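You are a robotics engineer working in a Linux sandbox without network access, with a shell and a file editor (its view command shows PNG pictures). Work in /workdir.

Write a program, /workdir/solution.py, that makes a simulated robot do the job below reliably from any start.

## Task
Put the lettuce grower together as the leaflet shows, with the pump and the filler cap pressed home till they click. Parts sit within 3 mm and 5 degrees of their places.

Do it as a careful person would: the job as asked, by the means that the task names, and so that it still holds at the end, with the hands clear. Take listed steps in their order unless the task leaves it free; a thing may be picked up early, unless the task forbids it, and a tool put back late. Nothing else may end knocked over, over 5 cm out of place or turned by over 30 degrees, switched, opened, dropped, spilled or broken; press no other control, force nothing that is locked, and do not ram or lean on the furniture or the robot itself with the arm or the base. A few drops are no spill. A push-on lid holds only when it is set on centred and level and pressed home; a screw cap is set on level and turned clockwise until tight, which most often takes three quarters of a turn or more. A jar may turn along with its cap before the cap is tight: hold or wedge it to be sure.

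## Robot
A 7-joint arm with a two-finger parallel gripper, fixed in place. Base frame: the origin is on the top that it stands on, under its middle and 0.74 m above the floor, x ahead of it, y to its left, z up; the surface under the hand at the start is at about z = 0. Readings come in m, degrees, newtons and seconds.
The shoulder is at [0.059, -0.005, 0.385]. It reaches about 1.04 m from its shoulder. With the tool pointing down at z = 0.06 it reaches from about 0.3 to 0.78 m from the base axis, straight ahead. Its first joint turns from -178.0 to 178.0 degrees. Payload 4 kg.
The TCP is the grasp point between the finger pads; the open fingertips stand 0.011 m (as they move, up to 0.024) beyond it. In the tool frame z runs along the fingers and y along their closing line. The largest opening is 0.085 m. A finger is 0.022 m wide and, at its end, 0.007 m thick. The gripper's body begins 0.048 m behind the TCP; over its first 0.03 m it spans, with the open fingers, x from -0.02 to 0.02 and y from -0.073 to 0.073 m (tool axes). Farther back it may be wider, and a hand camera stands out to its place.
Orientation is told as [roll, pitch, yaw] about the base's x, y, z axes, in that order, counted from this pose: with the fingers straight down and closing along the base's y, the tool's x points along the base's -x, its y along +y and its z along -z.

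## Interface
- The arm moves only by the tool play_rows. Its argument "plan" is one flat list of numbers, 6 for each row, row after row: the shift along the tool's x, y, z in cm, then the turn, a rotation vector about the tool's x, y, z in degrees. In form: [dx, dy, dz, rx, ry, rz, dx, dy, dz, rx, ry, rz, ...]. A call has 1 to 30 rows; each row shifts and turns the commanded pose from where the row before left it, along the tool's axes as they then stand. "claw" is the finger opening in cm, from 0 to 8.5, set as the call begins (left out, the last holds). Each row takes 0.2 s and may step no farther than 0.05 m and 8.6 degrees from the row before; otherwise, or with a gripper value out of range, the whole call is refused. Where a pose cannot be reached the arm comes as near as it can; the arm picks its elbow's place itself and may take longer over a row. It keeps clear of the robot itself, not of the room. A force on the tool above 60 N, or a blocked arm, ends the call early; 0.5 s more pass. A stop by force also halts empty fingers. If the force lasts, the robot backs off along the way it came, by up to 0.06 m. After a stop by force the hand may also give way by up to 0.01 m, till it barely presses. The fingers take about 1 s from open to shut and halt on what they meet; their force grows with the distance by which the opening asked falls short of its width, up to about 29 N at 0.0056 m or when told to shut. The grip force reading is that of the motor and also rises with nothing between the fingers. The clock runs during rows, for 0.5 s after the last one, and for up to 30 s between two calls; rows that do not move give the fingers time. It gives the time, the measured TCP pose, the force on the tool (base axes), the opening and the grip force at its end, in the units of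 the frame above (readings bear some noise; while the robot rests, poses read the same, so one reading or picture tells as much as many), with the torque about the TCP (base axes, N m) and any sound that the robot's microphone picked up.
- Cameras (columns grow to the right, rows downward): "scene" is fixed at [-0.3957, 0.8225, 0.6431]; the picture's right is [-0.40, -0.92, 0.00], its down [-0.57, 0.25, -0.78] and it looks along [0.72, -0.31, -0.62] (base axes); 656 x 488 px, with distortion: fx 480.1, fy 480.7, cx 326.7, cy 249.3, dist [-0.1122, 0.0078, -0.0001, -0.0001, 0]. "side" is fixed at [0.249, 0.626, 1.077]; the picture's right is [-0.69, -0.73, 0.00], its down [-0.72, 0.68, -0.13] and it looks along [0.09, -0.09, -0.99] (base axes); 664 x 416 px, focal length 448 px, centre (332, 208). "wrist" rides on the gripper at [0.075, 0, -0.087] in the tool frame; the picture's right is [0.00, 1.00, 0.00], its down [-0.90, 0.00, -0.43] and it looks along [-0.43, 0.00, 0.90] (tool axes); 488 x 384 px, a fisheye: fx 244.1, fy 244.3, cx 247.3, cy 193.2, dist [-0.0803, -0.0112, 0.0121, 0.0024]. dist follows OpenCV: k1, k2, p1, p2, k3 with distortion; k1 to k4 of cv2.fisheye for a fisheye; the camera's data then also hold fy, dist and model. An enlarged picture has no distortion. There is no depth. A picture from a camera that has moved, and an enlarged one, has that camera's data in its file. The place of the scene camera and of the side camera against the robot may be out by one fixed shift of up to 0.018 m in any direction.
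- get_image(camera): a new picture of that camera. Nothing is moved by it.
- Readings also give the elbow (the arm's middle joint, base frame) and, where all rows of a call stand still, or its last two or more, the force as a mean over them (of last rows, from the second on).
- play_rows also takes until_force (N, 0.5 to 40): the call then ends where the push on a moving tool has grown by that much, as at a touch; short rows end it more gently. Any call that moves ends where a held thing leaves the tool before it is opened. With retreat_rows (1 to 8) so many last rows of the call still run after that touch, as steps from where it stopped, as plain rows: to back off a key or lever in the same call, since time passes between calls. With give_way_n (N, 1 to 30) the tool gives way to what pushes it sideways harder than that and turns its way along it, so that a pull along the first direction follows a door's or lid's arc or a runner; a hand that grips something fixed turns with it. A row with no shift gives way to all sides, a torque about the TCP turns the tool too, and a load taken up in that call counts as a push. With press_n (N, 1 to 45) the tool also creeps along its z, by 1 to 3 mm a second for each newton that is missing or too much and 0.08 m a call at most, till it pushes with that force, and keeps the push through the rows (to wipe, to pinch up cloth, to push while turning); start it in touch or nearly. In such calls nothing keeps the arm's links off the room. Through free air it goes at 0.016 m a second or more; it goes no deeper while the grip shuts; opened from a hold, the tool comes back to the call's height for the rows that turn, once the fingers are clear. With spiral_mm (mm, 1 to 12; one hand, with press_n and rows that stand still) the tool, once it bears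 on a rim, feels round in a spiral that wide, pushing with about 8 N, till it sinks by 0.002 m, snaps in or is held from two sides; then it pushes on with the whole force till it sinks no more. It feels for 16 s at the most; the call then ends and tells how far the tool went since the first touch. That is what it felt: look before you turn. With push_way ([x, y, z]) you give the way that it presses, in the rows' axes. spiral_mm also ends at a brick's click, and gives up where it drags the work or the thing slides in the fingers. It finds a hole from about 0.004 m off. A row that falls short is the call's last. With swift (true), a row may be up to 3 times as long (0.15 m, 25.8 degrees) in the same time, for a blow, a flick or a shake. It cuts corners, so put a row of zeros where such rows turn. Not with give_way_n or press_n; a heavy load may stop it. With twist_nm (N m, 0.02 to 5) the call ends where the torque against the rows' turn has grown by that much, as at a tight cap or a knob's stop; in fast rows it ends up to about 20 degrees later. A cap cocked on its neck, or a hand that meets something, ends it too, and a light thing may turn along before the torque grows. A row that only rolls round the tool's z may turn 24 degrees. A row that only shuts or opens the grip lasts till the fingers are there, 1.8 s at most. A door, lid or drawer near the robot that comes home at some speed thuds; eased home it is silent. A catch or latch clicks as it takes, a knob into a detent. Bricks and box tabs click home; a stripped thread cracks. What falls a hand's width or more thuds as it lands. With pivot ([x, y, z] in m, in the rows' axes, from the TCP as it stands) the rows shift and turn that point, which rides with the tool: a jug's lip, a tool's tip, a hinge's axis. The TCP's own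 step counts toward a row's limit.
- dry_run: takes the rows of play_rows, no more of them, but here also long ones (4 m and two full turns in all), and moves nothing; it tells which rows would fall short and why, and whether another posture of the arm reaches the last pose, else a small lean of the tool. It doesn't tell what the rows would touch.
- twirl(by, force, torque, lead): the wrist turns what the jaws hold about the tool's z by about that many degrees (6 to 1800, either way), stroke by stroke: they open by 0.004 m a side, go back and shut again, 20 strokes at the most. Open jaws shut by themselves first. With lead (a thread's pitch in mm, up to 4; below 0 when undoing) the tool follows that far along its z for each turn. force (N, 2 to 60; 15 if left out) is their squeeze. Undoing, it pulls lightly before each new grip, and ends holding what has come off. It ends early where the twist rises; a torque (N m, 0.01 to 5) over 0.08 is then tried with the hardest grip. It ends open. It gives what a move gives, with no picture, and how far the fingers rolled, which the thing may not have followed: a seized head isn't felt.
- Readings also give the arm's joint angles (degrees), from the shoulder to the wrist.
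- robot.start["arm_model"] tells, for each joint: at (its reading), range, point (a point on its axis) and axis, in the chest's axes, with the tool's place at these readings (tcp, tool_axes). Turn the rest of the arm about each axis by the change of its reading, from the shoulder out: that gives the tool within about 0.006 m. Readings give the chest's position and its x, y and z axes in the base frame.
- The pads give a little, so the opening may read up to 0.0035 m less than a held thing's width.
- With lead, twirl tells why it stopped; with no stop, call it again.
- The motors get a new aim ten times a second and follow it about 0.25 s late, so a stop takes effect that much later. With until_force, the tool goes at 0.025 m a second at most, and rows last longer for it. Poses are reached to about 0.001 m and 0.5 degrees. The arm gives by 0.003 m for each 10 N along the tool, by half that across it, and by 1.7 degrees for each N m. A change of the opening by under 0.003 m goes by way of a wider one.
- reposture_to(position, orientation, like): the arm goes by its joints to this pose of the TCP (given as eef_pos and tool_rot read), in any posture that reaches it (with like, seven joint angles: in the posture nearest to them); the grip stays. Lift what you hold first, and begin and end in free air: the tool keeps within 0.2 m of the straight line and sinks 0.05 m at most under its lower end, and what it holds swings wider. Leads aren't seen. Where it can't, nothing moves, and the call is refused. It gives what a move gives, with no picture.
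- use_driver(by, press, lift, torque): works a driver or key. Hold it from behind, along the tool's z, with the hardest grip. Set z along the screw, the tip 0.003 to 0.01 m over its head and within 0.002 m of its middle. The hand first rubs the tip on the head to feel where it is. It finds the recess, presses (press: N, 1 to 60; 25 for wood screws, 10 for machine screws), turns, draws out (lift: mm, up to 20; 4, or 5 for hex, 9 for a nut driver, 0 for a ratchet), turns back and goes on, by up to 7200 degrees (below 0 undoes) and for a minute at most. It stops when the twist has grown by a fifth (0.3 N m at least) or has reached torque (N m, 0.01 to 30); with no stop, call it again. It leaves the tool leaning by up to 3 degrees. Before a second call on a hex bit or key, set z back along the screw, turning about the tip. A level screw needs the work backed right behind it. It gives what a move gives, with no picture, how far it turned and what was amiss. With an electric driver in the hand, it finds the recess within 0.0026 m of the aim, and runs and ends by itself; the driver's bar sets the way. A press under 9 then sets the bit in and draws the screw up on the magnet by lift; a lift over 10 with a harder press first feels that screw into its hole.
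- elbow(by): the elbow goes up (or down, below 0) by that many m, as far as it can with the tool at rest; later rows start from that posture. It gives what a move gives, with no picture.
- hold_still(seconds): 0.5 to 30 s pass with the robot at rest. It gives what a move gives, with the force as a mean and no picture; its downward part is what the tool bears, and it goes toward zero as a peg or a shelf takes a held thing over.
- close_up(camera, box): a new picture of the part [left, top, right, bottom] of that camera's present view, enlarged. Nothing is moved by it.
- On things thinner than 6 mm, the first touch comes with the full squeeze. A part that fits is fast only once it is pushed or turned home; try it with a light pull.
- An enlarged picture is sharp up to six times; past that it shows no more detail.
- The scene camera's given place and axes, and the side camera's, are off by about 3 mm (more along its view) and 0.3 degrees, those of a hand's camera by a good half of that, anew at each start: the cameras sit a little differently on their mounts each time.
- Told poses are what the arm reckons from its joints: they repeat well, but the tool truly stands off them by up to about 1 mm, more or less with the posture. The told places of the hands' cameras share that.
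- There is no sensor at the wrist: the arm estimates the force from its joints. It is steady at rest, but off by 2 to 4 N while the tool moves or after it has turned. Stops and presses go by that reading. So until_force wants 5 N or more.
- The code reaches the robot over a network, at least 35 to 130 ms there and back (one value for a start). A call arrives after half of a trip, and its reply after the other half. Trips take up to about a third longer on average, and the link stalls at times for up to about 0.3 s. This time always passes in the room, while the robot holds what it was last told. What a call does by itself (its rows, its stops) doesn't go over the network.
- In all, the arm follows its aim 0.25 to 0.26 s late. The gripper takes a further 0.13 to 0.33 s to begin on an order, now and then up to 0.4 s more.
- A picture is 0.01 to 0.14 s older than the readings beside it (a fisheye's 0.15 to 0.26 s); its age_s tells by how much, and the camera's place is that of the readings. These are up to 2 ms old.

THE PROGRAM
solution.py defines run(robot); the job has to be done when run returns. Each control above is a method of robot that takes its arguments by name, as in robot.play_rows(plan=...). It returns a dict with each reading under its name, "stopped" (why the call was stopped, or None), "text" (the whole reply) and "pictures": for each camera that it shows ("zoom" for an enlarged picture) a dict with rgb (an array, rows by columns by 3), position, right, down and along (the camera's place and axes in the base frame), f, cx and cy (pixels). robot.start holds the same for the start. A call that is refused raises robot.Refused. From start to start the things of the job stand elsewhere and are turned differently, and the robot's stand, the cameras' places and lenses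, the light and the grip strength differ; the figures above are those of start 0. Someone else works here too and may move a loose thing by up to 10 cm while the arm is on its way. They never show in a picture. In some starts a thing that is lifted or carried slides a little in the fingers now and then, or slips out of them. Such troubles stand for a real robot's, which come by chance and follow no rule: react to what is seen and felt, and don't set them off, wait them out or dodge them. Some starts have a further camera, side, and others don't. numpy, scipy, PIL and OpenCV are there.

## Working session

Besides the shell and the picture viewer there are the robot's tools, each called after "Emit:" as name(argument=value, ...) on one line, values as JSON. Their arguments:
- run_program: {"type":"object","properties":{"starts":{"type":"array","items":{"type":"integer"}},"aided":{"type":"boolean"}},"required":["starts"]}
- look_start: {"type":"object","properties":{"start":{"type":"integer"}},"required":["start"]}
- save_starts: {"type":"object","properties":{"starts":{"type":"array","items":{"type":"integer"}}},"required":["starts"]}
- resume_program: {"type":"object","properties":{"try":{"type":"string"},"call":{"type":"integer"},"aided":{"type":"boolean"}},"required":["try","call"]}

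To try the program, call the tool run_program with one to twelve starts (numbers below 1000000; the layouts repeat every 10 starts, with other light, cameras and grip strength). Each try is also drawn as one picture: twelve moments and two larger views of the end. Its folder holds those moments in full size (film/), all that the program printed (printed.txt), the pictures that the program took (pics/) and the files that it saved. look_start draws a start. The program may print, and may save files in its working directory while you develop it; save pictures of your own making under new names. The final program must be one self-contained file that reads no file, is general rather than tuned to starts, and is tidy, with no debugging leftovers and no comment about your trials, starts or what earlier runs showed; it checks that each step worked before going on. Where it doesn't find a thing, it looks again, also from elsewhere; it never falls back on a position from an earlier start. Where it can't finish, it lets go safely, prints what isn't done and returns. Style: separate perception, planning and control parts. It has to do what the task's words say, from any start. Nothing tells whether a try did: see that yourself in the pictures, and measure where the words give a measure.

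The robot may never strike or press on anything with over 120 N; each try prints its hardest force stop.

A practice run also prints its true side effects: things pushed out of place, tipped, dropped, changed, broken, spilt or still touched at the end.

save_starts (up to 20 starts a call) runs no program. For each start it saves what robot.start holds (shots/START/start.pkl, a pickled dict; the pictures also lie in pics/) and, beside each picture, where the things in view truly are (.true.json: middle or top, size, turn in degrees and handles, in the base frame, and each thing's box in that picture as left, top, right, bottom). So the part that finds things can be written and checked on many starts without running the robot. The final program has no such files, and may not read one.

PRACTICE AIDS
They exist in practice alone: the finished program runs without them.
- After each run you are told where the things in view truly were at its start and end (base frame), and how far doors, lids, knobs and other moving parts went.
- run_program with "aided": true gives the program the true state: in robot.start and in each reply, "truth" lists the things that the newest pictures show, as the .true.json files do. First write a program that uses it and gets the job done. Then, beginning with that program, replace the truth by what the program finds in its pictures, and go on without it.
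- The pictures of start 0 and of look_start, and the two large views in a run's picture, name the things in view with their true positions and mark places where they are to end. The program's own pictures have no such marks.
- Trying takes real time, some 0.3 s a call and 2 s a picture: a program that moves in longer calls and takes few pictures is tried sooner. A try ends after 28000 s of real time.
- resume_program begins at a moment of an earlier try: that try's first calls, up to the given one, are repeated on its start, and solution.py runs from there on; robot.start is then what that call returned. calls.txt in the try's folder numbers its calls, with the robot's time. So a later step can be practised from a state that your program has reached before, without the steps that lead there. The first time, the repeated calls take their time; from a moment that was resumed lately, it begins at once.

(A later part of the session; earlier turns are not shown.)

```bash
cd /workdir && cat src/c_planning.py
```

```text
# =============================================================================
# Planning
# =============================================================================

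class Mishap(Exception):
    """A step did not go as planned and has to be tried again."""


class Blocked(Mishap):
    """The hand met something where nothing was known to be."""


SHOULDER = np.array([60.0, 0.0, 385.0])
JOINT_COMFORT = np.array([(-165, 165), (-115, 115), (-120, 120), (24, 141),
                          (-160, 160), (-110, 110), (-162, 162)])
SWIVELS = (-20, -45, 5, -70, 30)    # angles of the third joint, which swings the elbow aside
CRUISE_HEIGHT = 350.0
CROSSING_HEIGHT = 100.0             # nothing that the hand carries crosses the board lower than this

# Spots in the board's frame from over which the camera sees the whole board, and the table round it.
BOARD_SIGHTS = ((-340, 85), (-290, -125), (-10, -45), (270, -15))
TABLE_SIGHTS = ((-480, 0), (-300, 230), (-150, -170), (0, 200), (150, -170), (440, -100))


def azimuth(point):
    return np.degrees(np.arctan2(point[1] - SHOULDER[1], point[0] - SHOULDER[0]))


def radius(point):
    return np.linalg.norm(point[:2] - SHOULDER[:2])


def polar(angle, distance, z):
    return np.array([SHOULDER[0] + distance * np.cos(np.radians(angle)),
                     SHOULDER[1] + distance * np.sin(np.radians(angle)), z])


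def steps_between(start, goal):
    """Evenly spaced poses after start, up to goal."""
    shift, turn = goal.p - start.p, rotation_vector(start.R.T @ goal.R)
    count = int(np.ceil(max(np.linalg.norm(shift) / 30, np.linalg.norm(turn) / 10)))
    return [Pose(start.R @ rotation(turn * i / count), start.p + shift * i / count)
            for i in range(1, count + 1)]


class Kinematics:
    """The arm's joints, from the model that the robot gives at the start."""

    def __init__(self, start):
        model = start["arm_model"]
        chest = Pose(np.transpose(start["chest axes"]), 1000 * np.array(start["chest position"]))
        self.home = np.array(model["at"])
        self.points = chest.apply(1000 * np.array(model["point"]))
        self.axes = unit(np.array(model["axis"]) @ chest.R.T)
        self.tool = chest @ Pose(Rotation.from_matrix(np.transpose(model["tool_axes"])).as_matrix(),
                                 1000 * np.array(model["tcp"]))

    def forward(self, joints):
        """The tool's pose and each joint's point and axis."""
        R, p, points, axes = np.eye(3), np.zeros(3), [], []
        for point, axis, turn in zip(self.points, self.axes,
                                     rotation(self.axes * (joints - self.home)[:, None])):
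            points.append(R @ point + p)
            axes.append(R @ axis)
            R, p = R @ turn, p + R @ (point - turn @ point)
        return Pose(R, p) @ self.tool, np.array(points), np.array(axes)

    def solve(self, joints, goal, free=np.ones(7)):
        """The joint angles at a pose, reached by the least motion; None if they are a strain."""
        if np.linalg.norm(goal.p - 310 * goal.R[:, 2] - SHOULDER) > 730:
            return None
        for _ in range(30):
            tool, points, axes = self.forward(joints)
            error = np.append(goal.p - tool.p, 300 * np.radians(rotation_vector(goal.R @ tool.R.T)))
            if np.linalg.norm(error) < 1.5:
                return joints if self.comfortable(joints, points) else None
            jacobian = np.vstack([np.cross(axes, tool.p - points).T, 300 * axes.T]) * free
            step = jacobian.T @ np.linalg.solve(jacobian @ jacobian.T + 30 * np.eye(6), error)
            joints = wrap(joints + np.degrees(step) * min(1, 0.4 / np.abs(step).max()))
        return None

    @staticmethod
    def comfortable(joints, points):
        links = np.vstack([np.linspace(points[a], points[b], 12) for a, b in ((1, 3), (3, 5), (5, 6))])
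        off_mast = np.linalg.norm(links[:, :2] - MAST_AXIS, axis=1).min() - MAST_RADIUS
        return off_mast > 72 and ((joints > JOINT_COMFORT[:, 0]) & (joints < JOINT_COMFORT[:, 1])).all()

    def posture(self, goal, swivel):
        """Joint angles for a pose, with the elbow up and the third joint at swivel."""
        seed = [azimuth(goal.p) + 0.6 * swivel, 35, swivel, 90, 0, 55,
                wrap(180 + goal.yaw - azimuth(goal.p) + 0.4 * swivel)]
        return self.solve(np.array(seed), goal, free=np.arange(7) != 2)

    def track(self, joints, poses):
        """The joint angles after a way through the poses; None if the arm cannot follow it."""
        for pose in itertools.chain(*map(steps_between, poses, poses[1:])):
            previous, joints = joints, self.solve(joints, pose)
            if joints is None or np.abs(joints - previous).max() > 22:
                return None
        return joints


@dataclass(eq=False)
class Part:
    """A part of the kit and where it was last seen."""
    kind: Kind
    pose: Pose
    step: "Step" = None     # the step that it has been fitted in
    setbacks: int = 0


@dataclass(eq=False)
class Step:
    """A step of the leaflet: a kind of part and its seat in the tank's frame."""
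    kind: Kind
    seat: Pose


def leaflet_steps():
    steps = [(PUMP, (98, 0, 8)), (DECK, (0, 0, 70)), (CAP, (105, 0, 82))]
    for kind, z in ((BASKET, 42), (POD, 46), (DOME, 85)):
        steps += [(kind, (x, 0, z)) for x in HOLES]
    steps += [(POST, (0, SOCKET_Y, 20)), (HOOD, (0, 0, 219))]
    return [Step(kind, Pose(p=place)) for kind, place in steps]


class World:
    """What is known about the tank, the parts and the hand's load."""

    def __init__(self):
        self.tank = None
        self.first_tank = None      # where the tank stood at first, which tells where the board is
        self.steps = leaflet_steps()
        self.parts = []
        self.last_seen = []
        self.held = None            # the part in the fingers
        self.in_hand = None         # its pose in the tool frame

    def loose(self, kind):
        return [part for part in self.parts if part.kind is kind and not part.step]

    def fitted(self, kind=None):
        return [part for part in self.parts if part.step and kind in (None, part.kind)]

    def missing(self, kind):
        return KIT[kind] - sum(part.kind is kind for part in self.parts)

    def lose(self, part, trail=None):
        """Forgets a part's pose, but keeps the spots of the board at which to look for it first."""
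        ends = self.board().frame.inverse().apply(trail or [part.pose.p] * 2)[:, :2]
        self.last_seen = [ends[0] + share * (ends[1] - ends[0]) + (aside, 0)
                          for share, aside in ((0.2, -40), (0.7, 40))]
        if part in self.parts:
            self.parts.remove(part)

    def open_steps(self):
        return [step for step in self.steps if all(part.step is not step for part in self.parts)]

    def seat_of(self, step):
        """Where a step's part belongs; the hood goes where the post's top is."""
        seat = self.tank @ step.seat
        if step.kind is HOOD:
            top = self.fitted(POST)[0].pose.apply(POST.size[2] * UP)
            return seat.moved((top - seat.apply((0, SOCKET_Y, 0))) * (1, 1, 0))
        return seat

    def move_tank(self, pose):
        for part in self.fitted():
            part.pose = pose @ self.tank.inverse() @ part.pose
        self.tank = pose

    def solids(self, *without):
        """The boxes of the tank and of every part but the one in hand and those named."""
        boxes = TANK.solid.at(self.tank) if self.tank else NO_BOXES
        for part in self.parts:
            if part not in (self.held, *without):
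                boxes += part.kind.solid.at(part.pose)
        return boxes

    def obstacles(self, *without):
        behind = BEHIND_TANK.at(self.first_tank) if self.first_tank else NO_BOXES
        return STAND + behind + self.solids(*without)

    def board(self, margin=0.0):
        return Area(self.first_tank @ BOARD_MIDDLE, *(half + margin for half in BOARD_HALF))

    def floors(self):
        """The levels on which a part may come to rest, from the top down."""
        decks = [Area(deck.pose.moved(10 * UP), *DECK.size[:2]) for deck in self.fitted(DECK)]
        table = self.board(margin=250)
        return [*decks, self.board(), Area(table.frame.at_height(0), table.half_x, table.half_y)]

    def free_spots(self, part):
        """A few spots on the board, well apart, that have room round them and are easy to reach."""
        obstacles, board = self.obstacles(part), self.board(margin=-60)
        column = Boxes.of([(-25, 25, -25, 25, 0, 120)])

        def cost(spot):
            room = column.at(board.frame.moved(spot - board.frame.p)).gap(obstacles, 110)
            return 0.2 * abs(radius(spot) - 500) - room

        spots = []
        for spot in sorted(Map(board, BOARD_TOP, cell=38).points.reshape(-1, 3), key=cost):
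            if all(np.linalg.norm(spot - other) > 90 for other in spots):
                spots.append(spot)
        return spots[:4]


@dataclass(eq=False)
class Grip:
    pose: Pose              # the tool in the part's frame
    width: float            # the part's width between the fingers
    cost: float = 0.0
    spare: float = 24.0     # how much wider the fingers come down

    @property
    def opening(self):
        return min(MAX_OPENING, self.width + self.spare)


@dataclass(eq=False)
class Handling:
    """How a part is to be taken and set down."""
    grip: Grip
    pick: Pose              # the tool where it takes the part
    place: Pose             # the tool where it leaves it
    fits: bool              # whether it goes into its seat, or only to where it can be taken anew

    @property
    def rest(self):
        return self.place @ self.grip.pose.inverse()


SPINS = np.arange(-180, 180, 15)
RELEASE = 8.0               # how far the fingers open to let a part go


def hover_height(kind):
    return 75 if kind is POST else 60


def aiming_height(kind):
    """How far over its seat a part is lined up: clear of the mouth even if it has slid."""
    return kind.entry + 10 + slide_margin(kind)


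def slide_margin(kind):
    return 25 if kind.period else 7


def laden_hand(kind, in_hand, width):
    """The hand with a part in it, and the room that the part takes if it slides."""
    sunk = in_hand @ Pose(p=-(slide_margin(kind) - 7) * UP)
    return hand_boxes(width) + kind.solid.at(in_hand) + kind.solid.at(sunk)


def top_grips(part):
    """Grips by which a standing part can be fitted."""
    kind = part.kind
    for lean, yaw in itertools.product(kind.leans, kind.grip_yaws or SPINS - part.pose.yaw):
        axes = hand_axes(yaw, lean)
        corner = 0 if kind is POST else 7 * abs(np.sin(np.radians(lean)))
        pinch = np.array(kind.pinch) + (4 + corner) * UP
        yield Grip(Pose(axes, pinch - (fingertip(kind.width) - 4) * axes[:, 2]), kind.width,
                   cost=0.25 * abs(lean - kind.leans[0]))


def side_grips(part, leans=range(-180, 180, 10)):
    """Grips across a round part or the post, however it stands or lies."""
    kind = part.kind
    for yaw in SPINS[::6] if kind.period else SPINS:
        width = np.ptp(kind.points @ hand_axes(yaw)[:, 1])
        for lean, waist, depth in itertools.product(leans, kind.waists,
                                                    (7, 2, -3) if kind.period else (7,)):
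            axes = hand_axes(yaw, lean)
            pose = Pose(axes, waist * UP - (fingertip(width) - depth) * axes[:, 2])
            yield Grip(pose, width, cost=30 * abs(part.pose.R[2] @ axes[:, 1]) - depth / 2)


def lifting_grips(part):
    """More grips on a lying part, across it or from end to end, by which to lay it elsewhere."""
    kind, length = part.kind, np.ptp(part.kind.points[:, 2])
    for grip in side_grips(part):
        for shift in (0, length / 2 - kind.waists[0], length / 4 - kind.waists[0]):
            if shift == 0 or kind is not POST:
                yield Grip(grip.pose.moved(shift * UP), grip.width, grip.cost + abs(shift) / 5)
    for spin, roll in itertools.product(SPINS, (-90, 90)) if length < MAX_OPENING - 10 else ():
        axes = rotation(spin * UP) @ rotation([roll, 0, 0])
        yield Grip(Pose(axes, length / 2 * UP - (fingertip(length) - 7) * axes[:, 2]), length, cost=6)


def spun(pose, grip, yaws):
    """A part's pose, spun about its own axis so that the grip has each of these yaws in it."""
    return [pose @ Pose.level(0, 0, 0, yaw - grip.yaw) for yaw in yaws]


def seatings(kind, seat, grip):
    """The poses of a part in its seat that look the same but lead to other poses of the tool."""
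    if kind.period:
        return [seat @ Pose.level(0, 0, 0, turn) for turn in np.arange(0, 360, kind.period)]
    return spun(seat, grip, SPINS)


def room_for(kind, pose, grip, spare, obstacles):
    """The hand's least clearance on its way straight down to a part; below 0 if it has none."""
    tool, floor = pose @ grip.pose, kind.lowest(pose)
    if abs(tool.R[2, 1]) > (0.3 if kind.lying else 0.7) or tool.tilt < 117:
        return -np.inf
    if (finger_boxes(grip.width).at(tool).lowest() < floor + 1
            or WRIST_AND_CAMERA.at(tool).lowest() < floor + 12):
        return -np.inf
    hand = hand_boxes(min(MAX_OPENING, grip.width + spare))
    return min(hand.at(tool.moved(rise * UP)).gap(obstacles, 8) for rise in (0, 30, 70))


def pose_key(pose):
    return *(pose.p.round() + 0), *(pose.R.round(2) + 0).flat


def pairings(world, part, grips, goals, tool, fits=False):
    """Handlings by these grips to any of their goals that have room at both ends, the best first."""
    kind, obstacles = part.kind, world.obstacles(part) + BOARD.at(world.first_tank)
    options, rooms = [], {}
    for grip in grips:
        pick = part.pose @ grip.pose
        pick_room = room_for(kind, part.pose, grip, grip.spare, obstacles)
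        if -20 < pick_room <= -1:
            grip = replace(grip, cost=grip.cost + 8, spare=10)
            pick_room = room_for(kind, part.pose, grip, grip.spare, obstacles)
        for goal in goals(grip.pose) if pick_room > -1 else ():
            place = goal @ grip.pose
            key = pose_key(place)
            if key not in rooms:
                rooms[key] = room_for(kind, goal, grip, RELEASE, obstacles)
            if rooms[key] > -1:
                cost = (grip.cost - pick_room - rooms[key]
                        + 0.08 * abs(wrap(place.yaw - pick.yaw))
                        + 0.03 * abs(wrap(pick.yaw - tool.yaw))
                        + (0.06 * abs(wrap(place.yaw - world.tank.yaw - 180)) if fits
                           else 0.1 * (180 - min(pick.tilt, place.tilt))))
                options.append((cost, Handling(grip, pick, place, fits)))
    return [handling for _, handling in sorted(options, key=lambda option: option[0])]


def rests(world, part, tilt):
    """Poses at a given tilt in which a part can be left on the board with room round it."""
    kind, obstacles = part.kind, world.obstacles(part)
    poses = [kind.resting(tipped(world.tank.yaw + heading, tilt), spot)
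             for spot in world.free_spots(part) for heading in SPINS[::2]]
    return [pose for pose in poses if kind.solid.at(pose).gap(obstacles) > 15]


def ways_to_fit(world, part, seat, tool):
    kind = part.kind
    grips = (top_grips(part) if kind.stands(part.pose)
             else side_grips(part, kind.leans) if kind is POST else ())
    return pairings(world, part, grips, lambda grip: seatings(kind, seat, grip), tool, fits=True)


def ways_to_stand(world, part, tool):
    kind = part.kind
    if kind.period:
        return []
    poses = rests(world, part, 0)
    return pairings(world, part, top_grips(part) if kind.stands(part.pose) else side_grips(part),
                    lambda grip: [spun(pose, grip, [0])[0] for pose in poses], tool)


def ways_to_lay(world, part, tool):
    kind = part.kind
    if kind.stands(part.pose) or not kind.lying:
        return []
    poses = rests(world, part, kind.lying)
    if not kind.has_heading(part.pose):
        return pairings(world, part, side_grips(part),
                        lambda grip: [goal for pose in poses for goal in spun(pose, grip, (0, 180))],
                        tool)
    spin = Pose.level(0, 0, 0, np.degrees(np.arctan2(part.pose.R[2, 1], -part.pose.R[2, 0])))
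    poses = [pose @ spin for pose in poses]
    return pairings(world, part, lifting_grips(part), lambda grip: poses, tool)


def within_reach(kinematics, kind, candidates):
    """Those handlings for both ends of which the arm has a posture."""
    verdicts = {}

    def reachable(pose, top):
        key = pose_key(pose)
        if key not in verdicts:
            postures = (kinematics.posture(pose.at_height(top), swivel) for swivel in SWIVELS)
            verdicts[key] = any(joints is not None and kinematics.solve(joints, pose) is not None
                                for joints in postures)
        return verdicts[key]

    for handling in candidates:
        ends = handling.pick, handling.place
        hang = max(end.p[2] - kind.lowest(end @ handling.grip.pose.inverse()) for end in ends)
        top = max(150 + hang, handling.place.p[2] + aiming_height(kind) + 8)
        if all(reachable(end, top) for end in ends):
            yield handling


def arc(start, goal, turn):
    """Poses from start to goal on a curve round the robot, with the tool turning by turn."""
    sweep_angle = wrap(azimuth(goal.p) - azimuth(start.p))
    rest = rotation_vector(start.R.T @ rotation(-turn * UP) @ goal.R)
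    count = int(max(1, np.linalg.norm(goal.p - start.p) / 25, abs(turn) / 8, np.linalg.norm(rest) / 6))
    return [Pose(rotation(t * turn * UP) @ start.R @ rotation(t * rest),
                 polar(azimuth(start.p) + t * sweep_angle,
                       (1 - t) * radius(start.p) + t * radius(goal.p),
                       (1 - t) * start.p[2] + t * goal.p[2]))
            for t in np.linspace(0, 1, count + 1)]


def way_out(start, body, obstacles):
    """The poses that take a body, if need be, from under something to where it can rise."""
    above = obstacles.centre[:, 2] - obstacles.half[:, 2] > body.at(start).lowest() + 25
    roofs = Boxes(obstacles.R[above], obstacles.centre[above], obstacles.half[above])

    def headroom(pose):
        return min(body.at(pose.moved(rise * UP)).gap(roofs, 12) for rise in range(15, 121, 15))

    if headroom(start) > min(3, body.at(start).gap(roofs, 12) - 1):
        return [start]
    lifted = start.moved(8 * UP)
    for distance, angle in itertools.product(range(20, 161, 15), range(0, 360, 30)):
        way = rotation(angle * UP)[:, 0]
        if headroom(lifted.moved(distance * way)) >= 10 and all(
                body.at(lifted.moved(step * way)).gap(obstacles, 12) > 2
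                for step in range(10, distance + 1, 10)):
            return [start, lifted, lifted.moved(distance * way)]
    return [start]


def crossing(start, goal, turn, heights, body, obstacles):
    """The lowest clear curve from over start to over goal; None if there is none."""
    for z in heights:
        poses = arc(start.at_height(max(z, start.p[2])), goal.at_height(max(z, goal.p[2])), turn)
        if all(body.at(pose).lowest() > CROSSING_HEIGHT and body.at(pose).gap(obstacles, 15) >= 12
               for pose in poses):
            return poses
    return None


@dataclass
class Trip:
    """The legs of a path and, if the posture has to change first, where and to what."""
    legs: list
    end_joints: np.ndarray
    station: Pose = None
    station_joints: np.ndarray = None


def plan_route(kinematics, joints, start, goal, body, obstacles):
    """A trip up, across and down that the arm can follow from its posture; or None."""
    exits = way_out(start, body, obstacles)
    sweep_angle = wrap(azimuth(goal.p) - azimuth(start.p))
    turn = wrap(joints[6] + goal.yaw - start.yaw - sweep_angle) - joints[6] + sweep_angle
    for floor in sorted({goal.p[2], min(start.p[2], goal.p[2])}, reverse=True):
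        poses = crossing(exits[-1], goal, turn, np.arange(floor, 520, 12), body, obstacles)
        end_joints = poses and kinematics.track(joints, [*exits, *poses, goal])
        if end_joints is not None:
            return Trip([[pose] for pose in exits[1:]] + [poses[:1], poses[1:], [goal]], end_joints)
    return None


def station_near(goal, reach):
    """A pose high over everything, at a given reach, on the way to or from a goal."""
    return Pose(goal.R, polar(azimuth(goal.p), reach, max(CRUISE_HEIGHT, goal.p[2])))


def trips(kinematics, joints, start, goal, body, obstacles):
    """Clear ways to a goal: directly, then by way of stations where the posture is changed."""
    direct = plan_route(kinematics, joints, start, goal, body, obstacles)
    if direct:
        yield direct
    for reach, swivel in itertools.product((np.clip(radius(goal.p), 380, 560), 470), SWIVELS):
        station = station_near(goal, reach)
        posture = kinematics.posture(station, swivel)
        trip = posture is not None and plan_route(kinematics, posture, station, goal, body, obstacles)
        if trip:
            yield Trip(trip.legs, trip.end_joints, station, posture)


def can_carry(kinematics, world, part, handling, joints):
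    """Whether the arm, from its posture over a part, can take it and bring it to its place."""
    kind, pick, place = part.kind, handling.pick, handling.place
    over_place = place.moved(aiming_height(kind) * UP)
    joints = kinematics.track(joints, [pick.moved(hover_height(kind) * UP), pick])
    carry = joints is not None and plan_route(
        kinematics, joints, pick, over_place,
        laden_hand(kind, handling.grip.pose.inverse(), handling.grip.width), world.obstacles(part))
    return bool(carry) and kinematics.track(carry.end_joints, [over_place, place]) is not None


def first_doable(kinematics, world, part, candidates, joints, start, width):
    """The first of the handlings that the arm can go through, with a trip to it; or None."""
    for handling in itertools.islice(within_reach(kinematics, part.kind, candidates), 16):
        hover = handling.pick.moved(hover_height(part.kind) * UP)
        body = hand_boxes(max(width, handling.grip.opening))
        for trip in trips(kinematics, joints, start, hover, body, world.obstacles()):
            if can_carry(kinematics, world, part, handling, trip.end_joints):
                return handling, trip
    return None


def plan_fetch(kinematics, world, part, seat, joints, start, width):
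    """How to fit a part; failing that, how to stand it up or lay it handily; or None.

    Without a seat the part is only to be stood out of the way.
    """
    def onward(piece, tool):
        if seat:
            yield ways_to_fit(world, piece, seat, tool)
        yield ways_to_stand(world, piece, tool)

    def leads_on(handling):
        rest = handling.rest
        key = (*rest.apply(part.kind.middle).round(-1), *rest.R[:, 2].round(1))
        if key not in verdicts and len(verdicts) < 25:
            before, part.pose = part.pose, rest
            verdicts[key] = any(any(within_reach(kinematics, part.kind, ways[:60]))
                                for ways in onward(part, handling.place))
            part.pose = before
        return verdicts.get(key)

    verdicts = {}
    for ways in onward(part, start):
        plan = first_doable(kinematics, world, part, ways, joints, start, width)
        if plan:
            return plan
    ways = within_reach(kinematics, part.kind, ways_to_lay(world, part, start))
    return first_doable(kinematics, world, part, filter(leads_on, ways), joints, start, width)


def plan_rise(kinematics, joints, start, body, obstacles):
    """Legs of a path up to cruising height, drawing the hand in where the arm is stretched."""
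    for reach in (np.clip(radius(start.p), 380, 600), 470):
        trip = plan_route(kinematics, joints, start, station_near(start, reach), body, obstacles)
        if trip:
            return trip.legs
    exits = way_out(start, body, obstacles)
    return [[pose] for pose in (*exits[1:], exits[-1].moved(90 * UP), station_near(start, 470))]


def in_fingers(seen, grip):
    """A part's pose in the tool once the pads have squared and centred it, from its pose before."""
    planned = grip.pose.inverse()
    pinch = grip.pose.apply(fingertip(grip.width) * UP)
    return planned.moved((seen.apply(pinch) - planned.apply(pinch)) * (1, 0, 1))


def as_it_settles(kind, seat):
    """A part's pose in its seat once it is let go: the hood sags a little on its post."""
    if kind is HOOD:
        return seat.nudged(seat @ Pose(p=(0, SOCKET_Y, 0)), (0, 0, 0, 3.5, 0, 0))
    return seat


def seated_tool(kind, seat, grip, yaw):
    """The tool's pose, with about this yaw, at which a part held by this grip is in its seat."""
    if not kind.period:
        return seat @ Pose.level(0, 0, 0, yaw - (seat @ grip).yaw) @ grip
    return min((pose @ grip for pose in seatings(kind, seat, grip)),
               key=lambda tool: abs(wrap(tool.yaw - yaw)))


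def viewpoint(target, yaw, height):
    """A pose, fingers down, from which the wrist camera has a target in mid-picture."""
    axes = hand_axes(yaw)
    ahead = 0.3 * (height - CAMERA_IN_HAND[2] - target[2]) - CAMERA_IN_HAND[0]
    return Pose(axes, np.append(target[:2], height) + ahead * axes[:, 0])
```

```bash
cd /workdir && sed -n 1,420p src/d_control.py
```

```text
# =============================================================================
# Control
# =============================================================================

class Arm:
    """Moves the arm and the fingers, and keeps the robot's latest readings."""

    def __init__(self, robot):
        self.robot = robot
        self.kinematics = Kinematics(robot.start)
        self.reply = robot.start
        self.aim = self.tool
        self.clicked = False

    @property
    def tool(self):
        turn = Rotation.from_euler("xyz", self.reply["tool_rot"], degrees=True).as_matrix()
        return Pose(turn @ FINGERS_DOWN, 1000 * np.array(self.reply["eef_pos"]))

    @property
    def width(self):
        return 1000 * self.reply["width"]

    @property
    def joints(self):
        return np.array(self.reply["joint angles"])

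    def play(self, rows, **options):
        """Plays rows; tells whether all of them ran."""
        for first in range(0, len(rows), 30):
            plan = [round(float(value), 5) for row in rows[first:first + 30] for value in row]
            self.reply = self.robot.play_rows(plan=plan, **options)
            self.clicked |= any(word in str(self.reply.get("heard")) for word in ("snap", "click"))
            if self.reply["stopped"]:
                self.aim = self.tool
                return False
        return True

    def rows_to(self, goal, step):
        shift, turn = goal.p - self.aim.p, rotation_vector(self.aim.R.T @ goal.R)
        count = int(np.ceil(max(np.linalg.norm(shift) / step, np.linalg.norm(turn) / 8.4) - 1e-3))
        rows = [[*(shift @ self.aim.R @ rotation(turn * i / count) / (10 * count)), *(turn / count)]
                for i in range(count)]
        self.aim = goal
        return rows

    def follow(self, legs, step=45.0, **options):
        """Passes through the poses of each leg, with a short rest after each leg."""
        rows = []
        for leg in legs:
            moves = [row for pose in leg for row in self.rows_to(pose, step)]
            rows += moves + [[0] * 6] * bool(moves)
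        return self.play(rows + [[0] * 6], **options)

    def settle(self, goal):
        """Brings the tool to a near pose as exactly as it can."""
        for _ in range(3):
            self.aim = self.tool
            distance, angle = self.aim.apart(goal)
            if distance < 0.35 and angle < 0.25:
                break
            if not self.follow([[goal]], step=20):
                return False
        return True

    def feel_to(self, goal, force, step=2.0):
        """Creeps to a pose; tells whether it got there without meeting anything."""
        return self.play(self.rows_to(goal, step) + [[0] * 6], until_force=force)

    def feel_round(self):
        """Feels in a spiral for the hole whose rim the held part stands on."""
        self.play([[0] * 6] * 3, press_n=9, spiral_mm=4, push_way=(-self.aim.R[2]).tolist())
        self.aim = self.tool

    def rest(self):
        self.play([[0] * 6])

    def set_fingers(self, width):
        self.play([[0] * 6], claw=float(np.clip(width, 0, MAX_OPENING)) / 10)

    def reposture(self, goal, joints):
        """Goes to a pose by the joints; tells whether the robot found a way."""
        angles = Rotation.from_matrix(goal.R @ FINGERS_DOWN).as_euler("xyz", degrees=True)
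        try:
            self.reply = self.robot.reposture_to(position=(goal.p / 1000).tolist(),
                                                 orientation=angles.tolist(), like=joints.tolist())
        except self.robot.Refused:
            return False
        self.rest()
        self.aim = self.tool
        return True


class Eye:
    """Takes pictures with the wrist camera."""

    def __init__(self, arm):
        self.arm = arm
        self.mount = np.zeros(6)

    def view_of(self, picture):
        return View(picture, self.arm.tool, self.arm.width, self.mount)

    def look(self):
        return self.view_of(self.arm.robot.get_image(camera="wrist")["pictures"]["wrist"])

    def zoom(self, view, points):
        """An enlarged picture of the points and what lies round them."""
        pixels, size = view.project(points), np.array(view.rgb.shape[1::-1])
        half = np.clip(0.6 * np.ptp(pixels, axis=0).max() + 8, 40, 150)
        centre = np.clip((pixels.min(0) + pixels.max(0)) / 2, half, size - half)
        box = [int(value) for value in (*(centre - half), *(centre + half))]
        return self.view_of(self.arm.robot.close_up(camera="wrist", box=box)["pictures"]["zoom"])


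class Pilot:
    """Takes the hand, and what it holds, safely from place to place."""

    def __init__(self, arm, world):
        self.arm, self.world = arm, world

    def body(self):
        if self.world.held:
            return laden_hand(self.world.held.kind, self.world.in_hand, self.arm.width)
        return hand_boxes(self.arm.width)

    def has_lost_hold(self):
        return bool(self.world.held) and self.arm.width < 4

    def check_hold(self):
        if self.has_lost_hold():
            raise Mishap(f"the {self.world.held.kind.name} has left the fingers")

    def follow(self, legs, **options):
        arrived = self.arm.follow(legs, step=30 if self.world.held else 45, **options)
        self.check_hold()
        if not arrived or self.arm.tool.apart(legs[-1][-1])[0] > 12:
            self.arm.aim = self.arm.tool
            raise Mishap(f"the arm stopped short: {self.arm.reply['stopped']}")

    def lift_to(self, z):
        self.follow([[self.arm.tool.at_height(z)]])

    def rise(self):
        arm = self.arm
        if arm.aim.p[2] < CRUISE_HEIGHT - 5:
            self.follow(plan_rise(arm.kinematics, arm.joints, arm.aim, self.body(),
                                  self.world.obstacles()))

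    def fly_to(self, goal, joints, splits=2):
        """Goes by the joints, high over everything, to a pose at cruising height or above."""
        arm = self.arm
        self.rise()
        if not arm.reposture(goal, joints):
            halfway = (arm.joints + joints) / 2
            stop = arm.kinematics.forward(halfway)[0]
            stop = stop.at_height(max(stop.p[2], CRUISE_HEIGHT))
            if not splits:
                raise Mishap("the arm finds no way to change its posture")
            self.fly_to(stop, halfway, splits - 1)
            self.fly_to(goal, joints, splits - 1)
        self.check_hold()

    def plan_trip(self, goal):
        arm = self.arm
        return next(trips(arm.kinematics, arm.joints, arm.aim, goal, self.body(),
                          self.world.obstacles()), None)

    def take(self, trip, **options):
        """Makes a trip; the part of its last descent that is among the things goes by feel."""
        if trip.station:
            self.fly_to(trip.station, trip.station_joints)
        *legs, (goal,) = trip.legs
        depth = min(CROSSING_HEIGHT - self.body().at(goal).lowest(), legs[-1][-1].p[2] - goal.p[2])
        if depth < 8:
            return self.follow(trip.legs, **options)
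        self.follow([*legs, [goal.moved(depth * UP)]], **options)
        if not self.arm.feel_to(goal, force=12, step=5):
            self.lift_to(goal.p[2] + depth + 20)
            raise Blocked("something is in the way")
        self.arm.rest()

    def travel(self, goal):
        trip = self.plan_trip(goal)
        if trip is None:
            raise Mishap("there is no clear path")
        self.take(trip)


class Scout:
    """Takes the camera about and keeps what is known of the world up to date."""

    def __init__(self, arm, pilot, world):
        self.arm, self.pilot, self.world = arm, pilot, world
        self.eye = Eye(arm)

    def look_at(self, target, turns, height=CRUISE_HEIGHT):
        """A picture of a spot from the first of the hand's turns at which it can get near."""
        for pull, turn in itertools.product((0, 60, 120, 200), turns):
            goal = viewpoint(target, azimuth(target) + turn, height)
            reach = np.clip(radius(goal.p), 250 + pull, 700 - pull)
            trip = self.pilot.plan_trip(Pose(goal.R, polar(azimuth(goal.p), reach, height)))
            if trip:
                self.pilot.take(trip)
                break
        return self.eye.look()

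    def look_round(self, kind, pose):
        """Close pictures of a part from two sides."""
        middle = pose.apply(kind.middle)
        height = max(190, pose.apply(kind.points)[:, 2].max() + 85)
        return [self.look_at(middle, turns, height) for turns in ((-60, -90, -30), (-180, -150, -210))]

    def tour(self, spots):
        """Pictures from cruising height of spots in the board's frame."""
        spots = sorted(self.world.board().frame.apply([(*spot, 0) for spot in spots]), key=azimuth)
        return [self.look_at(spot, (-150, -90)) for spot in spots]

    def find_tank(self):
        """Looks about, farther and farther from where the hand is, till the tank shows."""
        ahead = azimuth(self.arm.tool.p)
        angles = sorted(range(-120, 121, 40), key=lambda angle: abs(wrap(angle - ahead)))
        for angle in (None, *angles):
            view = self.eye.look() if angle is None else self.look_at(polar(angle, 480, 0), (-90, 0), 430)
            found = search(TANK, [view], Area(Pose(p=view.camera.p), 520, 520))
            if found and found[0].good(0.45):
                self.world.tank = self.world.first_tank = found[0].pose
                return
        raise Mishap("the tank is nowhere to be seen")

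    def calibrate(self):
        """Learns how the camera sits on the hand by seeing the tank from several sides."""
        centre = self.world.tank.apply(TANK.size[2] * UP)
        views = [self.look_at(centre, [turn], 215) for turn in (-290, -210, -130, -50)]
        rough = locate(TANK, self.world.tank, views)
        sighting = fit(TANK.outlines, rough.pose, views, reaches=(6, 4, 2.5, 1.5, 1.5),
                       mount_play=MOUNT_PLAY)
        note("calibrate", sighting, views, TANK.outlines)
        if not sighting.good(0.5):
            raise Mishap("the tank does not show clearly")
        self.eye.mount += sighting.mount
        self.world.tank = self.world.first_tank = sighting.pose

    def recognise(self, views):
        """Lists the parts that stand on the board."""
        world = self.world
        world.parts = []
        for kind in (DECK, HOOD, CAP, PUMP, BASKET, POD, DOME, POST):
            found = [sighting for sighting in search(kind, views, world.board(margin=60))
                     if plausible(kind, sighting, views, world.solids(), 0.25)]
            for sighting in found[:KIT[kind]]:
                note("survey " + kind.name, sighting, views, kind.outlines)
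                world.parts.append(Part(kind, sighting.pose))

    def survey(self):
        """Finds the tank and the parts, roughly at first and again once the camera is known."""
        self.find_tank()
        views = self.tour(BOARD_SIGHTS)
        self.recognise(views)
        self.calibrate()
        self.recognise(views)

    def close_looks(self, part):
        """A picture from here; for the standing post also one from the side and two of its top."""
        views = [self.eye.look()]
        if part.kind is POST and POST.stands(part.pose):
            here, top = self.arm.aim, part.pose.apply(circle(18, POST.size[2]))
            side = here.R[:, 1] * -np.sign(here.R[:2, 1] @ (here.p - SHOULDER)[:2])
            views.append(self.eye.zoom(views[0], top))
            self.pilot.follow([[here.moved(85 * side)]])
            views.append(self.eye.look())
            views.append(self.eye.zoom(views[2], top))
            self.pilot.follow([[here]])
        return views

    def refind(self, part):
        """Updates a loose part's pose from close by; tells how far it was off."""
        kind, others, views = part.kind, self.world.solids(part), self.close_looks(part)
        sighting = locate(kind, part.pose, views, others=others)
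        note("refind " + kind.name, sighting, views, kind.outlines_at(part.pose))
        if not plausible(kind, sighting, views, NO_BOXES, 0.38):
            area = Area(Pose(p=part.pose.p), 160, 160)
            found = [s for s in search(kind, views, area, others=others)
                     if plausible(kind, s, views, others, 0.6) and part.pose.tilt < 1]
            if not found:
                self.world.lose(part)
                raise Mishap(f"the {kind.name} is not where it was")
            sighting = min(found, key=lambda s: s.pose.apart(part.pose)[0])
            note("moved " + kind.name, sighting, views, kind.outlines)
        before, part.pose = part.pose, sighting.pose
        return kind.shift(before, part.pose)

    def between_fingers(self, part):
        """Whether the part is still where the fingers are about to close."""
        kind, views = part.kind, [self.eye.look()]
        if kind is POST:
            sighting = fit(POST.outlines, part.pose, views, play=(0, 1, 0, 0, 0, 0))
            note("between post", sighting, views, POST.outlines)
            return sighting.good(0.5)
        sighting = locate(kind, part.pose, views, others=self.world.solids(part))
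        note("between " + kind.name, sighting, views, kind.outlines_at(part.pose))
        if not sighting.good(0.38) or kind.shift(sighting.pose, part.pose) > 3.5:
            return False
        if views[0].tool.tilt > 150:
            part.pose = sighting.pose
        return True

    def refind_tank(self, views=()):
        """Updates the tank's pose from its rim or, once that is covered, from the deck."""
        world = self.world
        deck = next(iter(world.fitted(DECK)), None)
        kind, pose = (DECK, deck.pose) if deck else (TANK, world.tank)
        others = NO_BOXES
        for part in world.fitted():
            if part is not deck:
                others += part.kind.solid.at(part.pose)
        if world.held and views:
            others += world.held.kind.solid.at(views[0].tool @ world.in_hand)
        outlines = DECK.outlines if deck else TANK.outlines[:3]
        sighting = fit(outlines, pose, views, play=(2, 2, 0, 0, 0, 1), others=others)
        note("base " + kind.name, sighting, views, outlines, others)
        if not sighting.good(0.45):
            beside = pose.apply((0, -130 if world.held else 0, kind.size[2]))
            views = [self.look_at(beside, turns) for turns in ((-60, -90), (-150, -180))]
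            found = [locate(kind, pose, views), *search(kind, views, Area(pose, 260, 200), pose.p[2])]
            sighting = max((s for s in found if s.pose.apart(pose)[1] < 90), key=lambda s: s.support)
            note("moved base " + kind.name, sighting, views, outlines)
            if not sighting.good(0.3):
                raise Mishap("the tank is not where it was")
        world.move_tank(sighting.pose @ pose.inverse() @ world.tank)

    def check_in_hand(self, view):
        """Updates the held part's pose in the fingers."""
        kind = self.world.held.kind
        pose = view.tool @ self.world.in_hand
        rough = locate_in_hand(kind, pose, [view], wide=True)
        note("rough " + kind.name, rough, [view], kind.outlines, was=pose)
        if kind in (DECK, HOOD):
            views = [view]
        elif kind is POST:
            views = [self.eye.zoom(view, rough.pose.apply(oblong(25, 25, 1, 0))), view]
        else:
            views = [self.eye.zoom(view, rough.pose.apply(kind.outlines[-1].points))]
        pads = Pose.level(*view.tool.p, view.tool.yaw)
        firm = fit(kind.outlines, pose, views, play=(3 * (kind is POST), 1, 0, 0.3, 0, 0.3), frame=pads)
        note("firm " + kind.name, firm, views, kind.outlines, was=pose)
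        slid = locate_in_hand(kind, rough.pose, views, wide=False)
        note("held " + kind.name, slid, views, kind.outlines, was=pose)
        sighting = slid if slid.support > firm.support + 0.12 else firm
        if sighting.support > 0.4:
            self.world.in_hand = view.tool.inverse() @ sighting.pose

    def check_seat(self, part, step, from_here=False):
        """Whether a part sits in its seat; if not, it counts as loose where it shows, or as lost."""
        kind, world = part.kind, self.world
        part.pose, part.step = world.seat_of(step), None
        if from_here:
            views = self.close_looks(part)
        else:
            views = self.look_round(kind, part.pose)
            if kind is not DECK:
                self.refind_tank(views)
        seat = as_it_settles(kind, world.seat_of(step))
        others = world.solids(part) if kind is POST else NO_BOXES
        sighting = locate_in_seat(kind, seat, views, others)
        note("verify " + kind.name, sighting, views, kind.outlines, others, was=seat)
        if not from_here:
            free = locate_freely(kind, seat, views, others)
            note("free " + kind.name, free, views, kind.outlines, others, was=seat)
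            sighting = free if free.support > sighting.support + 0.1 else sighting
        shows = sighting.support > 0.42 and colour_share(kind, sighting.pose, views) > 0.3
        if shows and is_seated(kind, seat, sighting.pose):
            part.pose, part.step = sighting.pose if kind is POST else seat, step
        elif from_here:
            return self.check_seat(part, step)
        elif shows:
            part.pose = sighting.pose
        else:
            world.lose(part)
        return part.step is step

    def hunt(self, kind):
        """Looks for a missing part, however it lies: where it was lost, then farther and farther."""
        world = self.world
        for spots in (world.last_seen, BOARD_SIGHTS, TABLE_SIGHTS):
            views = self.tour(spots) if len(spots) else []
            for guess in search_fallen(kind, views, world.floors(), world.solids())[:3]:
                note("guess " + kind.name, guess, views, kind.outlines_at(guess.pose))
                part = Part(kind, guess.pose)
                world.parts.append(part)
                try:
                    close = self.look_round(kind, guess.pose)
                finally:
                    world.parts.remove(part)
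                sighting = identify(kind, guess.pose, close, world.floors(), world.solids())
                note("found " + kind.name, sighting, close, kind.outlines_at(sighting.pose))
                if plausible(kind, sighting, close, world.solids(), 0.55):
                    world.parts.append(Part(kind, sighting.pose))
                    return


class Job:
    """Puts the grower together, part by part, checking each step."""

    def __init__(self, robot):
        self.arm, self.world = Arm(robot), World()
        self.pilot = Pilot(self.arm, self.world)
        self.scout = Scout(self.arm, self.pilot, self.world)

    # ---- taking and leaving parts ---------------------------------------------

    def plan(self, part, seat):
        arm = self.arm
        return plan_fetch(arm.kinematics, self.world, part, seat, arm.joints, arm.aim, arm.width)

    def reach_for(self, part, seat):
        """Brings the open fingers round a part, looking again on the way in case it has moved."""
        arm, doubted = self.arm, False
        for _ in range(5):
```

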